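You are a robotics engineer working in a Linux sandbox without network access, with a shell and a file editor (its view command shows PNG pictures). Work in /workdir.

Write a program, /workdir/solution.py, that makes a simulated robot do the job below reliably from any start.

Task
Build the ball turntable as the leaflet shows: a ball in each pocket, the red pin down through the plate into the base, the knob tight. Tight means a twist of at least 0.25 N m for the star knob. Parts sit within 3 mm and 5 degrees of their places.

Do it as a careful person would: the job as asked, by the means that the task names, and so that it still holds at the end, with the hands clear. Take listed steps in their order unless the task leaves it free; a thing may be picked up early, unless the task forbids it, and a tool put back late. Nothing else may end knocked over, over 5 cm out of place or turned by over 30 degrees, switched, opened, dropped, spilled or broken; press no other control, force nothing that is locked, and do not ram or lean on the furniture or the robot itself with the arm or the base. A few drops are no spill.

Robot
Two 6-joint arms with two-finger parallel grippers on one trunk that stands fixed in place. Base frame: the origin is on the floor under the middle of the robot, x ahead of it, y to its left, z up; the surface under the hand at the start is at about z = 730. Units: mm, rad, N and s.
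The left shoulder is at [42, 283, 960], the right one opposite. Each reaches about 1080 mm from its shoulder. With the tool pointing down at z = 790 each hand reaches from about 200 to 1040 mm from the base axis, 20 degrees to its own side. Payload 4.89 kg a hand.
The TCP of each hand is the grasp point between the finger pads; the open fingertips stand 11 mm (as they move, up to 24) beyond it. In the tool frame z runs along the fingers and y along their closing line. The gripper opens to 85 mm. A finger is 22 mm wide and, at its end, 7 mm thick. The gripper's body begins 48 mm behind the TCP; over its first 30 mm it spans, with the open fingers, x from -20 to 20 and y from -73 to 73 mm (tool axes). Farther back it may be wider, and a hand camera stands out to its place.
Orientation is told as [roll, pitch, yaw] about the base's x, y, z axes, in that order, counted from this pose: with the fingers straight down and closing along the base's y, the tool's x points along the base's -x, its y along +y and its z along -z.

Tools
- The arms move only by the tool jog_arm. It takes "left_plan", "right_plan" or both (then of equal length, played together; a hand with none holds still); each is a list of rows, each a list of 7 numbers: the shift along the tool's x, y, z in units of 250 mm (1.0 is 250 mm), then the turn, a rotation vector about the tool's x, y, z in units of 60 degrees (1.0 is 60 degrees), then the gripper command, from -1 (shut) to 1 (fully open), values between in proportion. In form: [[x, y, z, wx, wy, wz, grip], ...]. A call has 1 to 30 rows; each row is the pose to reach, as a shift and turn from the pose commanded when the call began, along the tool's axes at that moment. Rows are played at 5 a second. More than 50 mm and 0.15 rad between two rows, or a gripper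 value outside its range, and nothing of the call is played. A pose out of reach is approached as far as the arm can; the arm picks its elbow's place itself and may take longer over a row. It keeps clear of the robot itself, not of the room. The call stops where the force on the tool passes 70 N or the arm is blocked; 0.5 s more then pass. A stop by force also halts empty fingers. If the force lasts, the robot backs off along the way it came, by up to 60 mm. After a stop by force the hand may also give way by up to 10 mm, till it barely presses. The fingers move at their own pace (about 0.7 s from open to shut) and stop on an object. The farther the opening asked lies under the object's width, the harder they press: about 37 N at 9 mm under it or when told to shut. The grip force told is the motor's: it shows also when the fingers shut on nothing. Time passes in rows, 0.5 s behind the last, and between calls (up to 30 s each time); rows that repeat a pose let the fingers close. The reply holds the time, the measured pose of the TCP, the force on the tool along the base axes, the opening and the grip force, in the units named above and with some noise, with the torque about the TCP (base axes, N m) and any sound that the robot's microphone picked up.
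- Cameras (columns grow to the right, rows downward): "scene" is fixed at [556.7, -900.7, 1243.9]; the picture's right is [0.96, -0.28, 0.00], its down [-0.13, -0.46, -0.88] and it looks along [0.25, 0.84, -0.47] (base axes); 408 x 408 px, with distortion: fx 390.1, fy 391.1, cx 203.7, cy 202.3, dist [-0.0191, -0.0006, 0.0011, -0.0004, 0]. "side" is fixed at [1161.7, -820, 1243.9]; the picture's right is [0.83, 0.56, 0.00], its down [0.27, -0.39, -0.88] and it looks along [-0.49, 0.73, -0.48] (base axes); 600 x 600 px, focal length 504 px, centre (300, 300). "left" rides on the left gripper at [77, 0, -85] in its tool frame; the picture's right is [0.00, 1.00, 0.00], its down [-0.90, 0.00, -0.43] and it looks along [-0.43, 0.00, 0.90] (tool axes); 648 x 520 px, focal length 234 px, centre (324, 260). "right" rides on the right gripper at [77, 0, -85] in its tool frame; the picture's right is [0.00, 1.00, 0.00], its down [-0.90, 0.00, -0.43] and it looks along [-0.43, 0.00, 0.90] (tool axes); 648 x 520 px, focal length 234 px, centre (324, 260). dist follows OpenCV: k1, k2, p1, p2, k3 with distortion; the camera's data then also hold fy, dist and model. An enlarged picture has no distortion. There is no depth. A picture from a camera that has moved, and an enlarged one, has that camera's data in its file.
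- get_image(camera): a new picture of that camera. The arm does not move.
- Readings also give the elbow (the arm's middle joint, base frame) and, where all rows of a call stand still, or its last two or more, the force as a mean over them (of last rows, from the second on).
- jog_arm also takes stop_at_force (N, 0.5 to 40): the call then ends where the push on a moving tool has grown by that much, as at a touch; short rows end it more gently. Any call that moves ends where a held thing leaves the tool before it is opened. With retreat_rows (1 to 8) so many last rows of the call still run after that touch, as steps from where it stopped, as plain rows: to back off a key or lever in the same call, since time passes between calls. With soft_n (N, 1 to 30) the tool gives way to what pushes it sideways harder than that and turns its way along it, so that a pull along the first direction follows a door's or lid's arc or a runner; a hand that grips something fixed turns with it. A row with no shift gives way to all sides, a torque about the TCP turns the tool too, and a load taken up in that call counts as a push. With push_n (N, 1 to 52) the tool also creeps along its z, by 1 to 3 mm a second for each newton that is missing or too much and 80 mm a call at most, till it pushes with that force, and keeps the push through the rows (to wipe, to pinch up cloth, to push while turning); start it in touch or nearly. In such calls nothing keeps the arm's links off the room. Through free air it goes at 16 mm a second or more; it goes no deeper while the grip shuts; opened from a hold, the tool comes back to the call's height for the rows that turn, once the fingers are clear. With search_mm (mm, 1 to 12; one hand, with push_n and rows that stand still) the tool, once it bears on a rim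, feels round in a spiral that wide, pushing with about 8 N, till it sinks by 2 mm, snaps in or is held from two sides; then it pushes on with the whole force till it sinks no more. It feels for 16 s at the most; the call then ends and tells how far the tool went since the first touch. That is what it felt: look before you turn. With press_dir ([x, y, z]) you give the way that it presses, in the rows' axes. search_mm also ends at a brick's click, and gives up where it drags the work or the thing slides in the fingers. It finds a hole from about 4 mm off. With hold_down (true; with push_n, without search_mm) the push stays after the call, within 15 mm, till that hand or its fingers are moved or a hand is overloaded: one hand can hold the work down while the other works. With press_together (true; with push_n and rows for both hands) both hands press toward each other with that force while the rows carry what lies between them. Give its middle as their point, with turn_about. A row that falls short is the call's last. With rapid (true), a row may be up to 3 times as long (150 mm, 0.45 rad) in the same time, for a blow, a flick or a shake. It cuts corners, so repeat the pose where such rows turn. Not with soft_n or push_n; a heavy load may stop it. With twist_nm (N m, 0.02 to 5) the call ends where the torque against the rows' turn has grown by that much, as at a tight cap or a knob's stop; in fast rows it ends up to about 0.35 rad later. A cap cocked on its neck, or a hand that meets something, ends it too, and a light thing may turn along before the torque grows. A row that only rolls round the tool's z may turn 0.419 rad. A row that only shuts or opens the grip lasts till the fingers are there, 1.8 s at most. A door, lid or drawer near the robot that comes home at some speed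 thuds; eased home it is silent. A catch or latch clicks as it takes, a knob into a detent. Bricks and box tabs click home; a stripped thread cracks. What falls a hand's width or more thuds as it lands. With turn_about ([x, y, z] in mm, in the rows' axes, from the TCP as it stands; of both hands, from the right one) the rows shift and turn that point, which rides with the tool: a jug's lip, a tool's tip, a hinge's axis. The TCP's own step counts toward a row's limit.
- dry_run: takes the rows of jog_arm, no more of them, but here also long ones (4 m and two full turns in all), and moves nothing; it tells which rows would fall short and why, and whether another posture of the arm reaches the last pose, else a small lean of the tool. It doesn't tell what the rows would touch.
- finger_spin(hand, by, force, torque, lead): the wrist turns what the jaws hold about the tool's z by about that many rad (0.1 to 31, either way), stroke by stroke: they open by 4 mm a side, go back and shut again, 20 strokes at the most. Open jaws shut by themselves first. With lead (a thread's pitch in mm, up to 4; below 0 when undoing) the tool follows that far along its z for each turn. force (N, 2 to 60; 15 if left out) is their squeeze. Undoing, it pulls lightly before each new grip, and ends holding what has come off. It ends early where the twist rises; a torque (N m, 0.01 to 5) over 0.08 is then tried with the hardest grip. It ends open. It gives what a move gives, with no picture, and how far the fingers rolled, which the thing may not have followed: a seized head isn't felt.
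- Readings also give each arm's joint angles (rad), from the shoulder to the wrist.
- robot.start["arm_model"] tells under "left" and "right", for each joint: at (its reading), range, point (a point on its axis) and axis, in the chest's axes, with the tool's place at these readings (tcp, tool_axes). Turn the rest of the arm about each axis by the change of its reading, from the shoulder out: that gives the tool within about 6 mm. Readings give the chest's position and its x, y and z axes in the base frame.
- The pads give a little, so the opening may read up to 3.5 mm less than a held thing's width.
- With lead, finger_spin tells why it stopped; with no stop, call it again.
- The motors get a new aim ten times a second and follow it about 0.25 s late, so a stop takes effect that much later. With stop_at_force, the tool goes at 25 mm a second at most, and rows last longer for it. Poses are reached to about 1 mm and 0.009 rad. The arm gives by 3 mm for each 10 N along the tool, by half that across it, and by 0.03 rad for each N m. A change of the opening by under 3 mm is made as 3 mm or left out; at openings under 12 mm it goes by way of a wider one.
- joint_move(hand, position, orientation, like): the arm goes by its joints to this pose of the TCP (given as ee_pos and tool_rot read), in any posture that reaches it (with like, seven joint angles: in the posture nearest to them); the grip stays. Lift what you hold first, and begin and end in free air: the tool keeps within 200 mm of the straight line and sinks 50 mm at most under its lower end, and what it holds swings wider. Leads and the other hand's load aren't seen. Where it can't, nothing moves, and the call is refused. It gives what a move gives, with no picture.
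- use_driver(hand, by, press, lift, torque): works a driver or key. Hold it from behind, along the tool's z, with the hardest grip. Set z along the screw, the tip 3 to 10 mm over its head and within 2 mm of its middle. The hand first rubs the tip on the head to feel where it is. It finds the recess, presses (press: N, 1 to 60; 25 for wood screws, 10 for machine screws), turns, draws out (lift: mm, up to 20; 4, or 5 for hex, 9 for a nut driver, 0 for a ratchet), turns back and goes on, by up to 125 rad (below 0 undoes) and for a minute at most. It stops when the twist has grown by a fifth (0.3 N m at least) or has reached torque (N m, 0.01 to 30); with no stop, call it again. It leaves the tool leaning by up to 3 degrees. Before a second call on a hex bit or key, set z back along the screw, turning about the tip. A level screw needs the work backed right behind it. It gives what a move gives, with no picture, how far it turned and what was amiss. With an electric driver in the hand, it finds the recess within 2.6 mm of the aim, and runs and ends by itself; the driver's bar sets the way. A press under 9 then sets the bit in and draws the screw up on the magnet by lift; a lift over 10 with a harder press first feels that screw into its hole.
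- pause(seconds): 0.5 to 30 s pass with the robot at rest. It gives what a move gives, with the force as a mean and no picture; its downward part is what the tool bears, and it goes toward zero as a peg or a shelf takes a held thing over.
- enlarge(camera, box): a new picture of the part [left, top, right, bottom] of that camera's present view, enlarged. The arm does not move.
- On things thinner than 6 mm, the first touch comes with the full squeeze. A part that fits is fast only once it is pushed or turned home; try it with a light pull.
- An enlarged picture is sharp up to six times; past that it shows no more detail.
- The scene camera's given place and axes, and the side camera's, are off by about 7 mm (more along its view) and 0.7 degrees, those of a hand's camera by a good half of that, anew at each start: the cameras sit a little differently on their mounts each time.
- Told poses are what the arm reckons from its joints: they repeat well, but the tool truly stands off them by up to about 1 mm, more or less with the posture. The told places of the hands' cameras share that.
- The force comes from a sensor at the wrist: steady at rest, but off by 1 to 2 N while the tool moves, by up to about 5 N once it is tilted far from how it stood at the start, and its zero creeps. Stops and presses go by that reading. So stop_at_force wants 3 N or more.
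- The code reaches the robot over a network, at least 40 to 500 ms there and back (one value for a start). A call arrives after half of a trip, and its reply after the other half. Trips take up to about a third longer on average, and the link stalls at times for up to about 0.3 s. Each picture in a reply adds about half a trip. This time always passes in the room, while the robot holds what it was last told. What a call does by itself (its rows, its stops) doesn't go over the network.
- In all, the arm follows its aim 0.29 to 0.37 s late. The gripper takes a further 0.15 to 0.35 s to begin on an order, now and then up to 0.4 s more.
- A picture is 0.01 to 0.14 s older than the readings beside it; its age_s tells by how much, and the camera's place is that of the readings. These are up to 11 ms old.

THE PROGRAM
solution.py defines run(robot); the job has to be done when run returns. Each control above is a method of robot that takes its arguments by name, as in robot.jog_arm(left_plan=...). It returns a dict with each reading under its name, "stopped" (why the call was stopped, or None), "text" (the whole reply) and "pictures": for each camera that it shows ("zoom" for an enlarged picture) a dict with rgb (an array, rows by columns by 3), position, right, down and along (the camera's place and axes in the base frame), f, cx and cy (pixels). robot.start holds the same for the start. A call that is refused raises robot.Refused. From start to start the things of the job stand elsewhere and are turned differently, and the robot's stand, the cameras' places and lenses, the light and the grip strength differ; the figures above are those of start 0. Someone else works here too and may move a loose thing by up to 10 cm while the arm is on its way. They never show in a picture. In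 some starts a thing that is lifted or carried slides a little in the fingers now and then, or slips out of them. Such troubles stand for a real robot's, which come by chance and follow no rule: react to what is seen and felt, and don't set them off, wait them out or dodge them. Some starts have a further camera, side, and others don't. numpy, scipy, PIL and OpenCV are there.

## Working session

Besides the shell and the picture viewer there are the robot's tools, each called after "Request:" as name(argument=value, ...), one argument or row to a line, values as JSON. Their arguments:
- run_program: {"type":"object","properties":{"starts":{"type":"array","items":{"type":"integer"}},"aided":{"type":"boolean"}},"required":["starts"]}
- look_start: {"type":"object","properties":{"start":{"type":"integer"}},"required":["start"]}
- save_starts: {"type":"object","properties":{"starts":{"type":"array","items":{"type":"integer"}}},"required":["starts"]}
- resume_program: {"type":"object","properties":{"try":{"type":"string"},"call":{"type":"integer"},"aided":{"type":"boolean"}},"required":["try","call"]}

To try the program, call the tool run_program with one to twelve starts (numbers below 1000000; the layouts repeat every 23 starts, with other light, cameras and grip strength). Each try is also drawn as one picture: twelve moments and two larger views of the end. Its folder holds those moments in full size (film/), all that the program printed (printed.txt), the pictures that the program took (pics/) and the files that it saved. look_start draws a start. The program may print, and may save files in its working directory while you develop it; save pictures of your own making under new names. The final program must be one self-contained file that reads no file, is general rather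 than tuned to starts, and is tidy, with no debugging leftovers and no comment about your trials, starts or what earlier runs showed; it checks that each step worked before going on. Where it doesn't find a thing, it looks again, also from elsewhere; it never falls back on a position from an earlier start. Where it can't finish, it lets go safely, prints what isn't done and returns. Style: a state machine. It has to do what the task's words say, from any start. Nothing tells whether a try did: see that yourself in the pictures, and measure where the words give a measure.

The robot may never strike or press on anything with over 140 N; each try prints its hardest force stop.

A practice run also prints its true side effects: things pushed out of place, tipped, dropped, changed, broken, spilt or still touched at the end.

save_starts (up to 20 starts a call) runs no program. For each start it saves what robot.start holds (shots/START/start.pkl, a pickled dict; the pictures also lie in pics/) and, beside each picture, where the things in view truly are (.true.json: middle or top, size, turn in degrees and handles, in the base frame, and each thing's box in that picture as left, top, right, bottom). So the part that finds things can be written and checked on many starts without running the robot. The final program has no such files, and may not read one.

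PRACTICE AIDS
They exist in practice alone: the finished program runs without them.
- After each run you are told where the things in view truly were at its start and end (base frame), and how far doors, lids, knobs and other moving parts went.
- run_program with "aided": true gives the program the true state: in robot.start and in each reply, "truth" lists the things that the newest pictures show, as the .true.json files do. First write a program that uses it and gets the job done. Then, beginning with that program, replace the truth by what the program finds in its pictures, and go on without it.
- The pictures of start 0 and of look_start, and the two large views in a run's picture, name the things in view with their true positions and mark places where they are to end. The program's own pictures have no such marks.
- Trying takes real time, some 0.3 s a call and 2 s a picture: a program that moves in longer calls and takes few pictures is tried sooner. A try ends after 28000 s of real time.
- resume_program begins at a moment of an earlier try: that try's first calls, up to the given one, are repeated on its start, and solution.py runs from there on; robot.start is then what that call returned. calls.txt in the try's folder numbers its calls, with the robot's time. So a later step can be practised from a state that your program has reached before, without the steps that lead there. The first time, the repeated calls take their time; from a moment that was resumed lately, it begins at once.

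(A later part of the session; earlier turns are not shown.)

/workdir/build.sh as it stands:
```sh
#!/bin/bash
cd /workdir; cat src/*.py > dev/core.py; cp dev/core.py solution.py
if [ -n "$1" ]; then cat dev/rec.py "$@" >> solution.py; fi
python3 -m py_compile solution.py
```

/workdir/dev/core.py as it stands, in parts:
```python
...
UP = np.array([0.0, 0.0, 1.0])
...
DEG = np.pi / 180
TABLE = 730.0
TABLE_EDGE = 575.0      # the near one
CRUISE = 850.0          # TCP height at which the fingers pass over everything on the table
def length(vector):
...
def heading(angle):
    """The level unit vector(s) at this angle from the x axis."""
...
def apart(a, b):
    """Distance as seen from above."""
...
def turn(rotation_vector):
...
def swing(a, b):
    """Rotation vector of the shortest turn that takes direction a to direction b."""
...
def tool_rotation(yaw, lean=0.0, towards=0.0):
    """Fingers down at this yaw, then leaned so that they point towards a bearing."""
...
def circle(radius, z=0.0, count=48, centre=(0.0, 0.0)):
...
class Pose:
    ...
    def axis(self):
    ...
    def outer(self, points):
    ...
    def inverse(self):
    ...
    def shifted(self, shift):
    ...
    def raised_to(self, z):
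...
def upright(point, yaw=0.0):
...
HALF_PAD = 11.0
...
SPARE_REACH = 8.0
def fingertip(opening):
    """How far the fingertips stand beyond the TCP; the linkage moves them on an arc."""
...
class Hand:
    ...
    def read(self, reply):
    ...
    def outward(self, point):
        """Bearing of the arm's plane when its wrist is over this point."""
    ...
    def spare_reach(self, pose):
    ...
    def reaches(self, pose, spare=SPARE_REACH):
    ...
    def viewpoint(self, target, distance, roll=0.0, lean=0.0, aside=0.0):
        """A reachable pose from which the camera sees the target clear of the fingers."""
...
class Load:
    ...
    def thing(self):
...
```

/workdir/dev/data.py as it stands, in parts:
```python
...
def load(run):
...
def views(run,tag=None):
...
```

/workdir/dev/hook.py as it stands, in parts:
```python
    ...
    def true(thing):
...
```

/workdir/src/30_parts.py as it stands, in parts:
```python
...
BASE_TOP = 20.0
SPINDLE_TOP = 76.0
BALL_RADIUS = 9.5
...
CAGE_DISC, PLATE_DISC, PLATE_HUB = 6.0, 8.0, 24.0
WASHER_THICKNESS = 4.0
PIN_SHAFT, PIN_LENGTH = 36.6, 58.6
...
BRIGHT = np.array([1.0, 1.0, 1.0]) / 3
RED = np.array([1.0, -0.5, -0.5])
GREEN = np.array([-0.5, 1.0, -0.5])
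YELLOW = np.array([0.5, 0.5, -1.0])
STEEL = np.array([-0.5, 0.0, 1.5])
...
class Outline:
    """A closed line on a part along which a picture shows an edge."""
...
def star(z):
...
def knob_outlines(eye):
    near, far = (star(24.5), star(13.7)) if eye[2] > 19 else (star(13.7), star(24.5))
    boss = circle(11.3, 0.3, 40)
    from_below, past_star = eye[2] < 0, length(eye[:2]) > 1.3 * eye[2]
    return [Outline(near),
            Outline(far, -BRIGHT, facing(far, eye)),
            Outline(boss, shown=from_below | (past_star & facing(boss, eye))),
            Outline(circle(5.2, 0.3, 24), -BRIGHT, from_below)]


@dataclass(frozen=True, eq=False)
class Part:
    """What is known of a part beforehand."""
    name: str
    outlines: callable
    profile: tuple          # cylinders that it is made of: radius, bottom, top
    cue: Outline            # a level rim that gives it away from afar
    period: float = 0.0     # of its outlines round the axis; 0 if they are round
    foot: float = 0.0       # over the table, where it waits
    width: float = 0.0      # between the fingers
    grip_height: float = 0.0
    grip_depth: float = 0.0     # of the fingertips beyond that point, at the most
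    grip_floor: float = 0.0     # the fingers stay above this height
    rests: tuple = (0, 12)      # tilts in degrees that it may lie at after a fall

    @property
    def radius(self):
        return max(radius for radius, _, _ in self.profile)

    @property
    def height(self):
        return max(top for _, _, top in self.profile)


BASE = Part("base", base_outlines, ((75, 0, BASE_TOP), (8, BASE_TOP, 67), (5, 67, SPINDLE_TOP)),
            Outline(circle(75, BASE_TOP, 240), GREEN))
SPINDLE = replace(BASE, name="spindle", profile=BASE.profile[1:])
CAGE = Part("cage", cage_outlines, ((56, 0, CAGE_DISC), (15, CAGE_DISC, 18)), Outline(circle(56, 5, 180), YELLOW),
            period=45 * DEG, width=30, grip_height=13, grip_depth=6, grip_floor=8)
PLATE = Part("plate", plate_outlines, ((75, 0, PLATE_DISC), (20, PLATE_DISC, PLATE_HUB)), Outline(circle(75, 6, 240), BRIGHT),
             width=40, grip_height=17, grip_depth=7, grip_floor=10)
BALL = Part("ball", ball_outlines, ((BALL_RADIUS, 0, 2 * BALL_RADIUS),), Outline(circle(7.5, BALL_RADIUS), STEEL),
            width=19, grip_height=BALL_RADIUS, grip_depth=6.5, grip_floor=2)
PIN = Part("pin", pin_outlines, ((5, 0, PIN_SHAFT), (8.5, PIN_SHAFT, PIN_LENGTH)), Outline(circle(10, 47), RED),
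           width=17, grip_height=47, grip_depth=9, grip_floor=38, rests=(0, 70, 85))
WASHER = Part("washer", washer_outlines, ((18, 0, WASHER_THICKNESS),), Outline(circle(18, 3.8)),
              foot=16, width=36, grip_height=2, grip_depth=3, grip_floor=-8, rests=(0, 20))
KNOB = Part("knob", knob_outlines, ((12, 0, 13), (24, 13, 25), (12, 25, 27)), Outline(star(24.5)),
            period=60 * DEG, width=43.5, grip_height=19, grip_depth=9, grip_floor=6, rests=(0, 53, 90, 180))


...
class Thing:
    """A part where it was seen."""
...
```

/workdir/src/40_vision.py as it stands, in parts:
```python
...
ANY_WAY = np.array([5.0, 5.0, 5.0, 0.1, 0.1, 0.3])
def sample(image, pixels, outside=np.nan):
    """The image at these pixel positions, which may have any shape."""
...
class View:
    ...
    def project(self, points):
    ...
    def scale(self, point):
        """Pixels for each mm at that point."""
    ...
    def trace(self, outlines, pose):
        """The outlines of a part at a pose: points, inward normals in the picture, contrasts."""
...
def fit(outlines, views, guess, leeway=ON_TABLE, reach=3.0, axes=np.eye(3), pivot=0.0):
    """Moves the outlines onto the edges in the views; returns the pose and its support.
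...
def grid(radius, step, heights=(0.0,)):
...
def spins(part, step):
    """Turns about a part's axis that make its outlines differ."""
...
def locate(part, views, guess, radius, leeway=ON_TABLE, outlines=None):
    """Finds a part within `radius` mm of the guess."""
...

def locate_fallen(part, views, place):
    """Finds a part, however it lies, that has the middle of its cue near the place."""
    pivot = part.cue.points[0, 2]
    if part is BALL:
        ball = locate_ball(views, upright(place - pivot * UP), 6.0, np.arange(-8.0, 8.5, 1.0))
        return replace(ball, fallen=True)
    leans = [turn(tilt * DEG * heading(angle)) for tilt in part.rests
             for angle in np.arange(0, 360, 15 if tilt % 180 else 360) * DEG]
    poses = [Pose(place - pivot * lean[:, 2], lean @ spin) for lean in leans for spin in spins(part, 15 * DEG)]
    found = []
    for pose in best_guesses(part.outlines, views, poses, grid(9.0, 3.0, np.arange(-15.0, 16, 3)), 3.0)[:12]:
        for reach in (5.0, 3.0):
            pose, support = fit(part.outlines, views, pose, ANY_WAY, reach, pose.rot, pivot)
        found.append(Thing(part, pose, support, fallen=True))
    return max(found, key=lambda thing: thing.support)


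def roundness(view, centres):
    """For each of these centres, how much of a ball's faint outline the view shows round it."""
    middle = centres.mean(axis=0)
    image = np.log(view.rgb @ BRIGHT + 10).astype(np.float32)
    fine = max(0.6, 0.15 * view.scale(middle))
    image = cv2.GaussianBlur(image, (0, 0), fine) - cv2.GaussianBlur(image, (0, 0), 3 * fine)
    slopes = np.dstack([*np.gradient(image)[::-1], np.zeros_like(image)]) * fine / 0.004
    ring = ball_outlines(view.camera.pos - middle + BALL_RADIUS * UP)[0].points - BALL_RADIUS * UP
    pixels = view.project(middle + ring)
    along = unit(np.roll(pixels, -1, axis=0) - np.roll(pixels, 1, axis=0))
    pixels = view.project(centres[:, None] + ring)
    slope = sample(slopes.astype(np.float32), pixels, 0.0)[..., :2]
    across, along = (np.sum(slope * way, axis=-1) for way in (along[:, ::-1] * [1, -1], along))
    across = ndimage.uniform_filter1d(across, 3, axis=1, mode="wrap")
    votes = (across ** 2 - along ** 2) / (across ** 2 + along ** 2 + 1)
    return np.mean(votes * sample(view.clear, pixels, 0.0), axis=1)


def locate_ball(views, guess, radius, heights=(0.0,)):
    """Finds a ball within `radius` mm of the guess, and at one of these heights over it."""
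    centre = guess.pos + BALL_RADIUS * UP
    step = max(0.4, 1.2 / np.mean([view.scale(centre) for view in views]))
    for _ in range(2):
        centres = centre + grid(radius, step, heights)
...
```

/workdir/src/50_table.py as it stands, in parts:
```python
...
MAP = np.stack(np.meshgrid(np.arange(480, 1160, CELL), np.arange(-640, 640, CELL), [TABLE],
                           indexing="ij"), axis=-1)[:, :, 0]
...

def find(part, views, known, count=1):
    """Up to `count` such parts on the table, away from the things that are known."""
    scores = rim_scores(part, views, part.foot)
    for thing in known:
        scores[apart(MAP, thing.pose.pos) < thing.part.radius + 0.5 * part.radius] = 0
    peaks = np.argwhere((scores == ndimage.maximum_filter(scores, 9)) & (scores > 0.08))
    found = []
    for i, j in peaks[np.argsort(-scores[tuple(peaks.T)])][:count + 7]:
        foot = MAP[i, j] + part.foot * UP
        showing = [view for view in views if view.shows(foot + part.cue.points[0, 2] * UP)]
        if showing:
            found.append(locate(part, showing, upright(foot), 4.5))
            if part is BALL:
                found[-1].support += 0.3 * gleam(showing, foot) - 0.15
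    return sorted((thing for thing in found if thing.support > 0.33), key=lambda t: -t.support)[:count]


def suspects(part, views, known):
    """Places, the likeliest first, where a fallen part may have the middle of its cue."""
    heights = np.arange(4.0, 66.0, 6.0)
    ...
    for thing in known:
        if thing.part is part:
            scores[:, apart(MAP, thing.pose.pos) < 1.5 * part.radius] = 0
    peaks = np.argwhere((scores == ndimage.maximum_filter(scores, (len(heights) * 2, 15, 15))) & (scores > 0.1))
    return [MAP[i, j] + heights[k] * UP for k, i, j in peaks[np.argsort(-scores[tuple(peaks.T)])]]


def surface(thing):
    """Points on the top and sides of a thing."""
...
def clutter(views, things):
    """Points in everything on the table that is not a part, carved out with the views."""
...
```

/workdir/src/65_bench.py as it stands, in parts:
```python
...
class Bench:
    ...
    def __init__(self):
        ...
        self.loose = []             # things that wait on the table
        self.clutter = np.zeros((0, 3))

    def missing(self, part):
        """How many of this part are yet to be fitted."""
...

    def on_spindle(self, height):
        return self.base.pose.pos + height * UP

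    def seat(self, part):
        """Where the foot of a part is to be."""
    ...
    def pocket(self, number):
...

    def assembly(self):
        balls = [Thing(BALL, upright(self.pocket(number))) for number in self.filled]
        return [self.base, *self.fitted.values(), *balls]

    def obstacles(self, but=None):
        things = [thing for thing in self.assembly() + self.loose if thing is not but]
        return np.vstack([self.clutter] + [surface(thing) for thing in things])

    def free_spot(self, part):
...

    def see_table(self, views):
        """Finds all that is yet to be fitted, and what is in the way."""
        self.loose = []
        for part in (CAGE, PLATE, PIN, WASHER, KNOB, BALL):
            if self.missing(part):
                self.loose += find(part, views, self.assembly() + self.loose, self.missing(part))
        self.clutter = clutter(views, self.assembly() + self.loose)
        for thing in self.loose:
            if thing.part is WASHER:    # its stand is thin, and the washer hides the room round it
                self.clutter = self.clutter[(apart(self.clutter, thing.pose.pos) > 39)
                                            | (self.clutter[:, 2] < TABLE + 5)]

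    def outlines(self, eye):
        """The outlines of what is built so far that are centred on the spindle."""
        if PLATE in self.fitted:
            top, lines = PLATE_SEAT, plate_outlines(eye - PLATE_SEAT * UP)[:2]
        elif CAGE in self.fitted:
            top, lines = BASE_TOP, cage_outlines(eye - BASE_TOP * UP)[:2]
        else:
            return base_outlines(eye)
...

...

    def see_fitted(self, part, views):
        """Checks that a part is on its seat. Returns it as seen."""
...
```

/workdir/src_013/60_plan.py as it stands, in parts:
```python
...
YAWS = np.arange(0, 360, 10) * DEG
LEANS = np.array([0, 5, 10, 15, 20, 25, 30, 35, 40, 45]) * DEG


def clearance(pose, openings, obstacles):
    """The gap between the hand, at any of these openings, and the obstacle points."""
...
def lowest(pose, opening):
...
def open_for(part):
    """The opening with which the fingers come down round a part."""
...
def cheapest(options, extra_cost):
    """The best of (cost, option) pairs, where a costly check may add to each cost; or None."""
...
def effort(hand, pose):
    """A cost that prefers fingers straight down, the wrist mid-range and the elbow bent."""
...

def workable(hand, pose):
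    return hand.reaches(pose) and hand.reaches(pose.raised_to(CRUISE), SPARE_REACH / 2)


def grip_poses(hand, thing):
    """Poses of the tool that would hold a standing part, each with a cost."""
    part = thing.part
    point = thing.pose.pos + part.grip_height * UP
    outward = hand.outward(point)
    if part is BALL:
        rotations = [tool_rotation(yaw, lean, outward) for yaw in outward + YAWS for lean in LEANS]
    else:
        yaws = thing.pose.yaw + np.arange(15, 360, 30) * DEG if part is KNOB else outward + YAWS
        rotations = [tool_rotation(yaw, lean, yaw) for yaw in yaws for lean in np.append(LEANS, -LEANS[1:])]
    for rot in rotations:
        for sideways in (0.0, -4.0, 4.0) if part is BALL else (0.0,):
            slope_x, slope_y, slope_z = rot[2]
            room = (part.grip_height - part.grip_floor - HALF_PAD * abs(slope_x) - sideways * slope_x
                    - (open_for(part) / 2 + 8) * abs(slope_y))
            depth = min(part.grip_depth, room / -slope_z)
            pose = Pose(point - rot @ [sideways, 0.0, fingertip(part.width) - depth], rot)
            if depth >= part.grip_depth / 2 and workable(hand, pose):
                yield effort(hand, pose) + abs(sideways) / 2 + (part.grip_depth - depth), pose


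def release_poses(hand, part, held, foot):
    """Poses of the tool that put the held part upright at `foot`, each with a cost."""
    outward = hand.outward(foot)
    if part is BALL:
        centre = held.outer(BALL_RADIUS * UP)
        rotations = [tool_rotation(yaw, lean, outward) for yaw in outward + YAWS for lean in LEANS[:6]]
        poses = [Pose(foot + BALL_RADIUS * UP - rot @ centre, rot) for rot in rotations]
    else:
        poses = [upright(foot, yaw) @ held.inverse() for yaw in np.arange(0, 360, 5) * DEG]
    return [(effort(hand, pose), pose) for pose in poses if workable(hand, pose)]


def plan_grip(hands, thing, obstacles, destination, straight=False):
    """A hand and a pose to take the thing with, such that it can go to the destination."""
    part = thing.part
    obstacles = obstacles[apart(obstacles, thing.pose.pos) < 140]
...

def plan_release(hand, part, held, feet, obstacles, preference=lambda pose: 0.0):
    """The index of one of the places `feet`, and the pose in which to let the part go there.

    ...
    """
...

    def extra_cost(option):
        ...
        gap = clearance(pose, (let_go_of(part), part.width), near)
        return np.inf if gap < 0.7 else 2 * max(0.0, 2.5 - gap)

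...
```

View /workdir/pics/m.png

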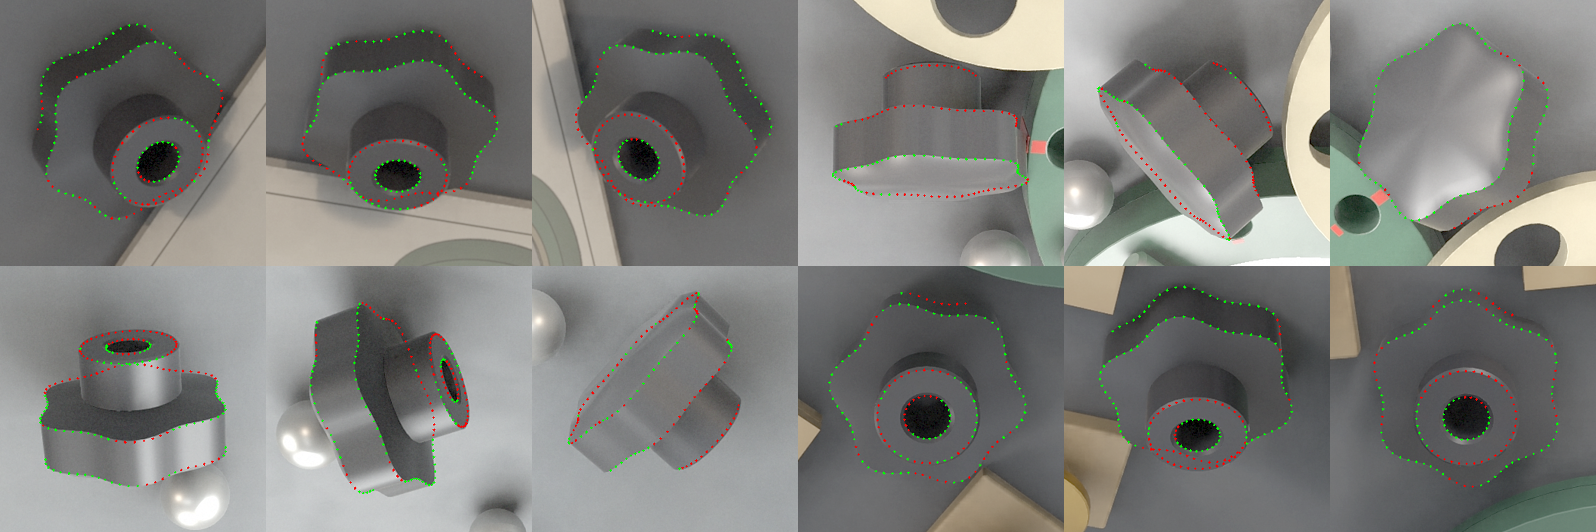

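```bash
cd /workdir && python3 - <<'E'
p='src/40_vision.py'; s=open(p).read()
old=s[s.index('def locate_fallen'):s.index('def roundness')]
new='''def locate_fallen(part, views, place):
    """Finds a part, however it lies, that has the middle of its cue near the place."""
    pivot = part.cue.points[0, 2]
    if part is BALL:
        ball = locate_ball(views, upright(place - pivot * UP), 6.0, np.arange(-8.0, 8.5, 1.0))
        return replace(ball, fallen=True)
    fields = [edge_directions(view, place) for view in views]
    leans = [turn(tilt * DEG * heading(angle)) for tilt in part.rests
             for angle in np.arange(0, 360, 12 if tilt % 180 else 360) * DEG]
    guesses = []
    for rot in (lean @ spin for lean in leans for spin in spins(part, 15 * DEG)):
        pose = Pose(place - pivot * rot[:, 2], rot)
        lift = max(-14.0, TABLE - Thing(part, pose).bottom)
        shifts, scores = grid(10.0, 2.0, np.arange(lift, max(lift, 14.0) + 1, 2.0)), 0.0
        for view, field in zip(views, fields):
            points, normals, _ = view.trace(part.outlines, pose)
            seen = sample(field, view.project(pose.outer(points) + shifts[:, None]), 0.0)
            scores += np.einsum("spk,pk->s", seen, doubled(normals)) / len(points)
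        guesses.append((scores.max(), pose.shifted(shifts[scores.argmax()])))
    found = []
    for _, pose in sorted(guesses, key=lambda guess: -guess[0])[:12]:
        for reach in (4.0, 2.0):
            pose, support = fit(part.outlines, views, pose, ANY_WAY, reach, pose.rot, pivot)
        found.append(Thing(part, pose, support, fallen=True))
    return max(found, key=lambda thing: thing.support)


def doubled(vectors):
    """Plane vectors with their angles doubled, so that opposite ones agree."""
    x, y = vectors[..., 0], vectors[..., 1]
    return np.stack([x * x - y * y, 2 * x * y], axis=-1)


def fine_slopes(view, point):
    """The picture's slopes without its shading; the faintest true edge has about length 1."""
    image = np.log(view.rgb @ BRIGHT + 10).astype(np.float32)
    fine = max(0.6, 0.15 * view.scale(point))
    image = cv2.GaussianBlur(image, (0, 0), fine) - cv2.GaussianBlur(image, (0, 0), 3 * fine)
    return (np.dstack(np.gradient(image)[::-1]) * fine / 0.004).astype(np.float32)


def edge_directions(view, point):
    slopes = fine_slopes(view, point)
    directions = doubled(slopes) * (view.clear / (length(slopes) ** 2 + 1))[..., None]
    return cv2.GaussianBlur(directions, (0, 0), 0.9 * view.scale(point))


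'''
s=s.replace(old,new)
s=s.replace('''    image = np.log(view.rgb @ BRIGHT + 10).astype(np.float32)
    fine = max(0.6, 0.15 * view.scale(middle))
    image = cv2.GaussianBlur(image, (0, 0), fine) - cv2.GaussianBlur(image, (0, 0), 3 * fine)
    slopes = np.dstack([*np.gradient(image)[::-1], np.zeros_like(image)]) * fine / 0.004
''','')
s=s.replace("sample(slopes.astype(np.float32), pixels, 0.0)[..., :2]","sample(fine_slopes(view, middle), pixels, 0.0)")
open(p,'w').write(s)
p='src/30_parts.py'; s=open(p).read()
s=s.replace("circle(11.3, 0.3, 40)","circle(11.8, 0.5, 40)").replace("circle(5.2, 0.3, 24)","circle(5.2, 0.6, 24)"); open(p,'w').write(s)
E
./build.sh; cd dev; time python3 t_h.py
```

```text
ball 69 #0 t165/0.0 sup 0.71/0.04 [ 0.9  0.2 -1. ] bottom 739.5 0s
ball 78 #0 t75/0.0 sup 0.77/0.15 [-0.3 -0.2 -1. ] bottom 739.5 0s
cage 69 #0 t0/0.1 sup 0.99/0.20 [1.1 0.1 0.2] bottom 730.1 2s
cage 76 #0 t12/12.4 sup 0.92/0.13 [ 0.   0.4 -0.3] bottom 729.9 3s
knob 69 #1 t180/179.7 sup 0.77/0.23 [0.6 0.  0.4] bottom 729.9 3s
knob 71 #0 t180/1.1 sup 0.80/0.14 [ -0.1   0.4 -11.4] bottom 717.9 2s
knob 72 #0 t0/0.3 sup 0.88/0.22 [ 0.1 -0.7  1.1] bottom 730.5 5s
knob 74 #0 t0/0.3 sup 0.77/0.24 [ 0.1 -0.2  0.2] bottom 729.7 6s
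knob 76 #7 t53/53.0 sup 0.55/0.28 [0.1 0.1 0.4] bottom 727.9 2s
knob 78 #5 t90/90.7 sup 0.66/0.17 [-0.4  0.1 -0.8] bottom 728.1 3s
knob 80 #6 t180/179.8 sup 0.76/0.29 [-1.  -0.2 -0.1] bottom 729.4 3s
pin 69 #0 t0/0.2 sup 0.88/0.16 [0.7 0.4 0.3] bottom 729.9 2s
pin 71 #0 t84/83.6 sup 0.74/0.20 [ 0.7  0.6 -1. ] bottom 738.8 2s
pin 76 #0 t84/84.1 sup 0.81/0.09 [ 0.2  1.  -0. ] bottom 750.0 2s
plate 69 #0 t0/0.1 sup 0.94/0.08 [1.  0.4 0.2] bottom 730.1 1s
plate 74 #1 t13/12.7 sup 0.87/0.09 [ 0.6 -0.9 -0.5] bottom 730.3 1s
plate 76 #0 t8/7.8 sup 0.87/0.09 [0.4 0.2 0.7] bottom 730.6 1s
washer 69 #0 t180/1.1 sup 0.70/0.08 [ 0.5 -0.1 -0.1] bottom 729.6 1s
washer 71 #0 t180/2.1 sup 0.64/0.11 [ 0.9  0.7 -0.6] bottom 728.8 1s
washer 72 #0 t0/0.8 sup 0.72/0.11 [ 0.2 -1.  -0.2] bottom 745.6 2s
washer 74 #0 t0/1.7 sup 0.65/0.13 [ 0.8 -0.3 -0.4] bottom 745.1 2s
washer 76 #0 t0/0.9 sup 0.59/0.21 [0.3 0.2 0.3] bottom 750.1 2s
washer 78 #0 t0/1.4 sup 0.71/0.12 [-0.2 -0.4  0.1] bottom 749.7 2s
washer 80 #0 t0/0.8 sup 0.71/0.08 [-0.4 -1.  -0.4] bottom 745.4 2s
real	1m33.258s
user	2m56.444s
sys	0m0.982s
```

```bash
cd /workdir && python3 - <<'E'
import json,glob
for s in (0,3,7,11):
    T={}
    for f in glob.glob(f'shots/{s}/pics/*.true.json'):
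        d=json.load(open(f)); d=d if isinstance(d,list) else d.get('things',d)
        for t in d: T[t['name']]=t
    print(s,[(n,t['centre'],t['size']) for n,t in T.items() if n.split()[-1] not in('ball','cage','plate','washer','knob','pin','base')])
E
cd dev; python3 - <<'E'
from data import *
hands,V=views('015_start69'); h=hands['right']
for x in (950,1000,1040,1080,1120):
    p=np.array([x,-38,760.]); o=h.outward(p); print(x,[round(h.spare_reach(Pose(p,tool_rotation(o,l*DEG,o)))) for l in (0,20,45)],[h.viewpoint(p,200,r,l).pos.round() for r,l in ((-1.2,0),(0,.43),(1.2,0))])
E
```

```text
0 [('ball holder', [770.0, -268.0, 735.0], [96.0, 196.0, 10.0])]
3 [('ball holder', [770.0, -218.0, 735.0], [96.0, 196.0, 10.0]), ('pin block', [910.0, -221.0, 745.0], [110.0, 40.0, 30.0])]
7 []
11 [('ball holder', [770.0, -117.0, 735.0], [96.0, 196.0, 10.0])]
950 [-43, 34, 92] [array([931., -45., 858.]), array([911., -49., 852.]), array([930., -41., 858.])]
1000 [-90, -12, 46] [array([966., -49., 854.]), array([961., -48., 852.]), array([965., -45., 854.])]
1040 [-127, -50, 9] [array([997., -51., 850.]), array([997., -49., 850.]), array([996., -47., 850.])]
1080 [-165, -87, -28] [array([1024.,  -53.,  850.]), array([1023.,  -52.,  850.]), array([1023.,  -50.,  850.])]
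1120 [-203, -125, -66] [array([1052.,  -56.,  850.]), array([1051.,  -54.,  850.]), array([1051.,  -52.,  850.])]
```

```bash
cd /workdir && python3 - <<'E'
def edit(p,*pairs):
    s=open(p).read()
    for a,b in pairs:
        if isinstance(a,tuple): i=s.index(a[0]); j=s.index(a[1],i) if a[1] else len(s); s=s[:i]+b+s[j:]
        else:
            assert s.count(a)==1,(p,a,s.count(a)); s=s.replace(a,b)
    open(p,'w').write(s)
open('dev/edit.py','w').write('''def edit(p,*pairs):
    p='/workdir/src/'+p; s=open(p).read()
    for a,b in pairs:
        if isinstance(a,tuple): i=s.index(a[0]); j=s.index(a[1],i) if a[1] else len(s); s=s[:i]+b+s[j:]
        else:
            assert s.count(a)==1,(p,a,s.count(a)); s=s.replace(a,b)
    open(p,'w').write(s)
''')
edit('src/30_parts.py',(('@dataclass(frozen=True',None),'''@dataclass(frozen=True, eq=False)
class Part:
    """What is known of a part beforehand."""
    name: str
    outlines: callable
    profile: tuple              # cylinders that it is made of: radius, bottom, top
    cue: Outline                # a level rim that gives it away from afar
    period: float = 0.0         # of its outlines round the axis; 0 if they are round
    foot: float = 0.0           # over the table, where it waits
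    rests: tuple = (0, 12, 24, 36)      # tilts in degrees that it may lie at after a fall
    width: float = 0.0          # between the fingers
    grip_height: float = 0.0
    grip_depths: tuple = ()     # of the fingertips beyond that point: the least and the best
    grip_floor: float = 0.0     # the fingers stay above this height

    @property
    def radius(self):
        return max(radius for radius, _, _ in self.profile)

    @property
    def height(self):
        return max(top for _, _, top in self.profile)


BASE = Part("base", base_outlines, ((75, 0, BASE_TOP), (8, BASE_TOP, 67), (5, 67, SPINDLE_TOP)),
            Outline(circle(75, BASE_TOP, 240), GREEN))
SPINDLE = replace(BASE, name="spindle", profile=BASE.profile[1:])
CAGE = Part("cage", cage_outlines, ((56, 0, CAGE_DISC), (15, CAGE_DISC, 18)),
            Outline(circle(56, 5, 180), YELLOW), period=45 * DEG,
            width=30, grip_height=13, grip_depths=(3, 6), grip_floor=8)
PLATE = Part("plate", plate_outlines, ((75, 0, PLATE_DISC), (20, PLATE_DISC, PLATE_HUB)),
             Outline(circle(75, 6, 240), BRIGHT),
             width=40, grip_height=17, grip_depths=(3.5, 7), grip_floor=10)
BALL = Part("ball", ball_outlines, ((BALL_RADIUS, 0, 2 * BALL_RADIUS),),
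            Outline(circle(7.5, BALL_RADIUS), STEEL),
            width=19, grip_height=BALL_RADIUS, grip_depths=(3.2, 6.5), grip_floor=2)
PIN = Part("pin", pin_outlines, ((5, 0, PIN_SHAFT), (8.5, PIN_SHAFT, PIN_LENGTH)),
           Outline(circle(10, 47), RED), rests=(0, 70, 85),
           width=17, grip_height=51, grip_depths=(2, 11), grip_floor=38)
WASHER = Part("washer", washer_outlines, ((18, 0, WASHER_THICKNESS),),
              Outline(circle(18, 3.8)), foot=16,
              width=36, grip_height=2, grip_depths=(-0.4, 3), grip_floor=-8)
KNOB = Part("knob", knob_outlines, ((12, 0, 13), (24, 13, 25), (12, 25, 27)),
            Outline(star(24.5)), period=60 * DEG, rests=(0, 53, 90, 180),
            width=43.5, grip_height=19, grip_depths=(2, 9), grip_floor=6)


@dataclass(eq=False)
class Thing:
    """A part where it was seen."""
    part: Part
    pose: Pose
    support: float = 1.0    # share of its outlines that the pictures bore out

    @property
    def middle(self):
        return self.pose.outer(self.part.height / 2 * UP)

    @property
    def grip_point(self):
        return self.pose.outer(self.part.grip_height * UP)

    @property
    def bottom(self):
        """The height of its lowest point."""
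        rims = [circle(radius, z) for radius, *ends in self.part.profile for z in ends]
        return self.pose.outer(np.vstack(rims))[:, 2].min()

    @property
    def fallen(self):
        """Whether it lies otherwise than such a part waits."""
        return self.pose.axis[2] < 0.9999 or abs(self.pose.pos[2] - TABLE - self.part.foot) > 0.1

    def settled(self):
        """The thing exactly level, and on the table or its stand, if it is nearly so."""
        if self.pose.axis[2] < np.cos(4 * DEG):
            return self
        foot = self.middle - self.part.height / 2 * UP
        for level in (TABLE, TABLE + self.part.foot):
            if abs(foot[2] - level) < 2:
                foot[2] = level
        return replace(self, pose=upright(foot, self.pose.yaw))


'''))
edit('src/40_vision.py',
('''        ball = locate_ball(views, upright(place - pivot * UP), 6.0, np.arange(-8.0, 8.5, 1.0))
        return replace(ball, fallen=True)
''','''        return locate_ball(views, upright(place - pivot * UP), 6.0, np.arange(-8.0, 9))
'''),
('''support, fallen=True))
    return max(found, key=lambda thing: thing.support)''','''support))
    return max(found, key=lambda thing: thing.support * (thing.bottom > TABLE - 4))'''))
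edit('src/50_table.py',
('''def find(part, views, known, count=1):
    """Up to `count` such parts on the table, away from the things that are known."""''','''def find(part, views, known, count):
    """Such parts waiting on the table, away from the things that are known; the surest first."""'''),
("key=lambda t: -t.support)[:count]","key=lambda t: -t.support)"),
('''        if thing.part is part:
            scores[:, apart(MAP, thing.pose.pos) < 1.5 * part.radius] = 0
''','''        if thing.part is part:
            scores[:, apart(MAP, thing.pose.pos) < 1.5 * part.radius] = 0
    scores[:, MAP[..., 0] < TABLE_EDGE] = 0
'''))
edit('src/60_plan.py',
('LEANS = np.array([0, 5, 10, 15, 20, 25, 30, 35, 40, 45]) * DEG\n','LEANS = np.arange(0, 46, 5) * DEG\nMOST_LEAN = 50.5 * DEG\n'),
(('def workable','def plan_release'),'''def workable(hand, pose):
    return (-pose.axis[2] > np.cos(MOST_LEAN) and hand.reaches(pose)
            and hand.reaches(pose.raised_to(CRUISE), SPARE_REACH / 2))


def grip_rotations(hand, thing):
    """Turns of the tool in which the fingers close across the thing's axis, and about level."""
    outward = hand.outward(thing.grip_point)
    if thing.part is BALL:
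        return [tool_rotation(yaw, lean, outward) for yaw in outward + YAWS for lean in LEANS]
    yaws = np.arange(15, 360, 30) * DEG if thing.part is KNOB else outward - thing.pose.yaw + YAWS
    rotations = [thing.pose.rot @ tool_rotation(yaw, lean, yaw)
                 for yaw in yaws for lean in np.arange(-180, 180, 5) * DEG]
    return [rot for rot in rotations if -rot[2, 2] > np.cos(MOST_LEAN) and abs(rot[2, 1]) < 0.3]


def grip_depth(thing, rot, sideways):
    """How far the fingertips can pass the grip point without meeting the thing or its bed."""
    part, depth = thing.part, thing.part.grip_depths[1]
    floors = [(thing.pose.axis, part.grip_height - part.grip_floor)]
    if thing.fallen:
        floors.append((UP, thing.grip_point[2] - thing.bottom - 1.0))
    for normal, height in floors:
        slope_x, slope_y, slope_z = normal @ rot
        room = (height - HALF_PAD * abs(slope_x) - sideways * slope_x
                - (open_for(part) / 2 + 8) * abs(slope_y))
        if slope_z < 0:
            depth = min(depth, room / -slope_z)
    return depth


def grip_poses(hand, thing):
    """Poses of the tool that would hold the thing, each with a cost."""
    part = thing.part
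    least, best = part.grip_depths
    offsets = (0, -4, 4) if part is BALL else (0, -4, 4, -8, 8) if thing.fallen else (0,)
    for rot in grip_rotations(hand, thing):
        for sideways in offsets:
            depth = grip_depth(thing, rot, sideways)
            pose = Pose(thing.grip_point - rot @ [sideways, 0.0, fingertip(part.width) - depth], rot)
            if depth >= least and workable(hand, pose):
                yield effort(hand, pose) + abs(sideways) / 2 + best - depth, pose


def release_poses(hand, part, held, foot):
    """Poses of the tool that stand the held part at `foot`, each with a cost.

    A part that is held from its underside can't be stood upright; it is laid on its side.
    """
    outward, rest, cost = hand.outward(foot), Pose(np.zeros(3)), 0.0
    if part is BALL:
        centre = held.outer(BALL_RADIUS * UP)
        rotations = [tool_rotation(yaw, lean, outward) for yaw in outward + YAWS for lean in LEANS[:6]]
        poses = [Pose(foot + BALL_RADIUS * UP - rot @ centre, rot) for rot in rotations]
    else:
        if held.axis[2] > 0:
            side = np.cross(held.axis, [0.0, -np.sign(held.axis[0]), 0.0]) @ held.rot
            rest, cost = Pose(part.width / 2 * UP, turn(swing(side, UP))), 50.0
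        poses = [upright(foot, yaw) @ rest @ held.inverse() for yaw in np.arange(0, 360, 5) * DEG]
    return [(cost + effort(hand, pose), pose) for pose in poses if workable(hand, pose)]


def plan_grip(hands, thing, obstacles, destination, most_slant=np.pi):
    """A hand and a pose to take the thing with, such that it can go to the destination.

    The fingers slant against the thing's axis by `most_slant` at the most.
    """
    part = thing.part
    obstacles = obstacles[apart(obstacles, thing.grip_point) < 140]
    onward = {}

    def extra_cost(option):
        hand, pose = option
        held = pose.inverse() @ thing.pose
        key = (hand.name, 0 if part is BALL else tuple(held.axis.round(2)))
        if key not in onward:
            releases = release_poses(hand, part, held, destination)
            onward[key] = min((cost for cost, _ in releases), default=np.inf)
        if onward[key] == np.inf or lowest(pose, open_for(part)) < TABLE + 1.5:
            return np.inf
        gap = clearance(pose, (open_for(part), part.width), obstacles)
        return onward[key] + (np.inf if gap < 0.5 else max(0.0, 7 - gap) ** 2 / 2)

    return cheapest([(cost, (hand, pose)) for hand in hands for cost, pose in grip_poses(hand, thing)
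                     if -pose.axis @ thing.pose.axis >= np.cos(most_slant)], extra_cost)


'''),
('''        return np.inf if gap < 0.7 else 2''','''        if gap < 0.7 or lowest(pose, part.width) < TABLE - 3:
            return np.inf
        return 2'''))
edit('src/65_bench.py',
('''        self.clutter = np.zeros((0, 3))
''','''        self.doubted = []           # things that could not be taken where they seemed to be
        self.clutter = np.zeros((0, 3))
'''),
('''    def on_spindle(''','''    def waiting(self, part):
        return [thing for thing in self.loose if thing.part is part]

    def on_spindle('''),
('''    def assembly(self):
        balls = [Thing(BALL, upright(self.pocket(number))) for number in self.filled]
        return [self.base, *self.fitted.values(), *balls]
''','''    def things(self):
        balls = [Thing(BALL, upright(self.pocket(number))) for number in self.filled]
        return [self.base, *self.fitted.values(), *balls, *self.loose]
'''),
('''        things = [thing for thing in self.assembly() + self.loose if thing is not but]
        return np.vstack([self.clutter] + [surface(thing) for thing in things])
''','''        surfaces = [surface(thing) for thing in self.things() if thing is not but]
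        return np.vstack([self.clutter] + surfaces)
'''),
(('    def see_table','    def outlines'),'''    def see_table(self, views):
        """Finds the parts that wait on the table."""
        self.loose = []
        for part in (CAGE, PLATE, PIN, WASHER, KNOB, BALL):
            count = self.missing(part)
            doubts = [thing.pose.pos for thing in self.doubted if thing.part is part]
            found = find(part, views, self.things(), count) if count else []
            self.loose += [thing for thing in found
                           if all(apart(thing.pose.pos, doubt) > 6 for doubt in doubts)][:count]

    def see_clutter(self, views):
        """Finds what else is in the way. What a thing rests on hides the room round it."""
        points = clutter(views, self.things())
        for thing in self.loose:
            if thing.bottom > TABLE + 5:
                points = points[(apart(points, thing.grip_point) > 39) | (points[:, 2] < TABLE + 5)]
        self.clutter = points

'''),
(('    def see_fitted',None),'''    def see_seated(self, part, views):
        """Whether the part is on its seat; if so, it counts as fitted."""
        seen = locate(part, views, upright(self.seat(part)), 4.0, ANY_WAY)
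        if seen.support < 0.35 or length(seen.pose.pos - self.seat(part)) > 2.5:
            return False
        self.fitted[part] = Thing(part, upright(self.seat(part), seen.pose.yaw))
        return True


'''))
E
grep -n "fitted\[" src/70_job.py
```

```text
279:        bench.fitted[part] = Thing(part, upright(bench.seat(part), thing.pose.yaw))
281:            bench.see_fitted(part, [hand.inspect(bench.fitted[part].middle, part.radius + 15, roll=roll) for roll in (-0.5, 0.5)])
283:            del bench.fitted[part]
323:        plate = bench.fitted[PLATE]
346:        bench, load, plate = self.bench, self.load, self.bench.fitted[PLATE]
379:        bench.fitted[KNOB] = load.thing
393:        bench.fitted[KNOB] = bench.see_fitted(KNOB, [hand.inspect(bench.seat(KNOB) + 20 * UP, 35.0, lean=lean) for lean in (0.0, 35 * DEG)])
```

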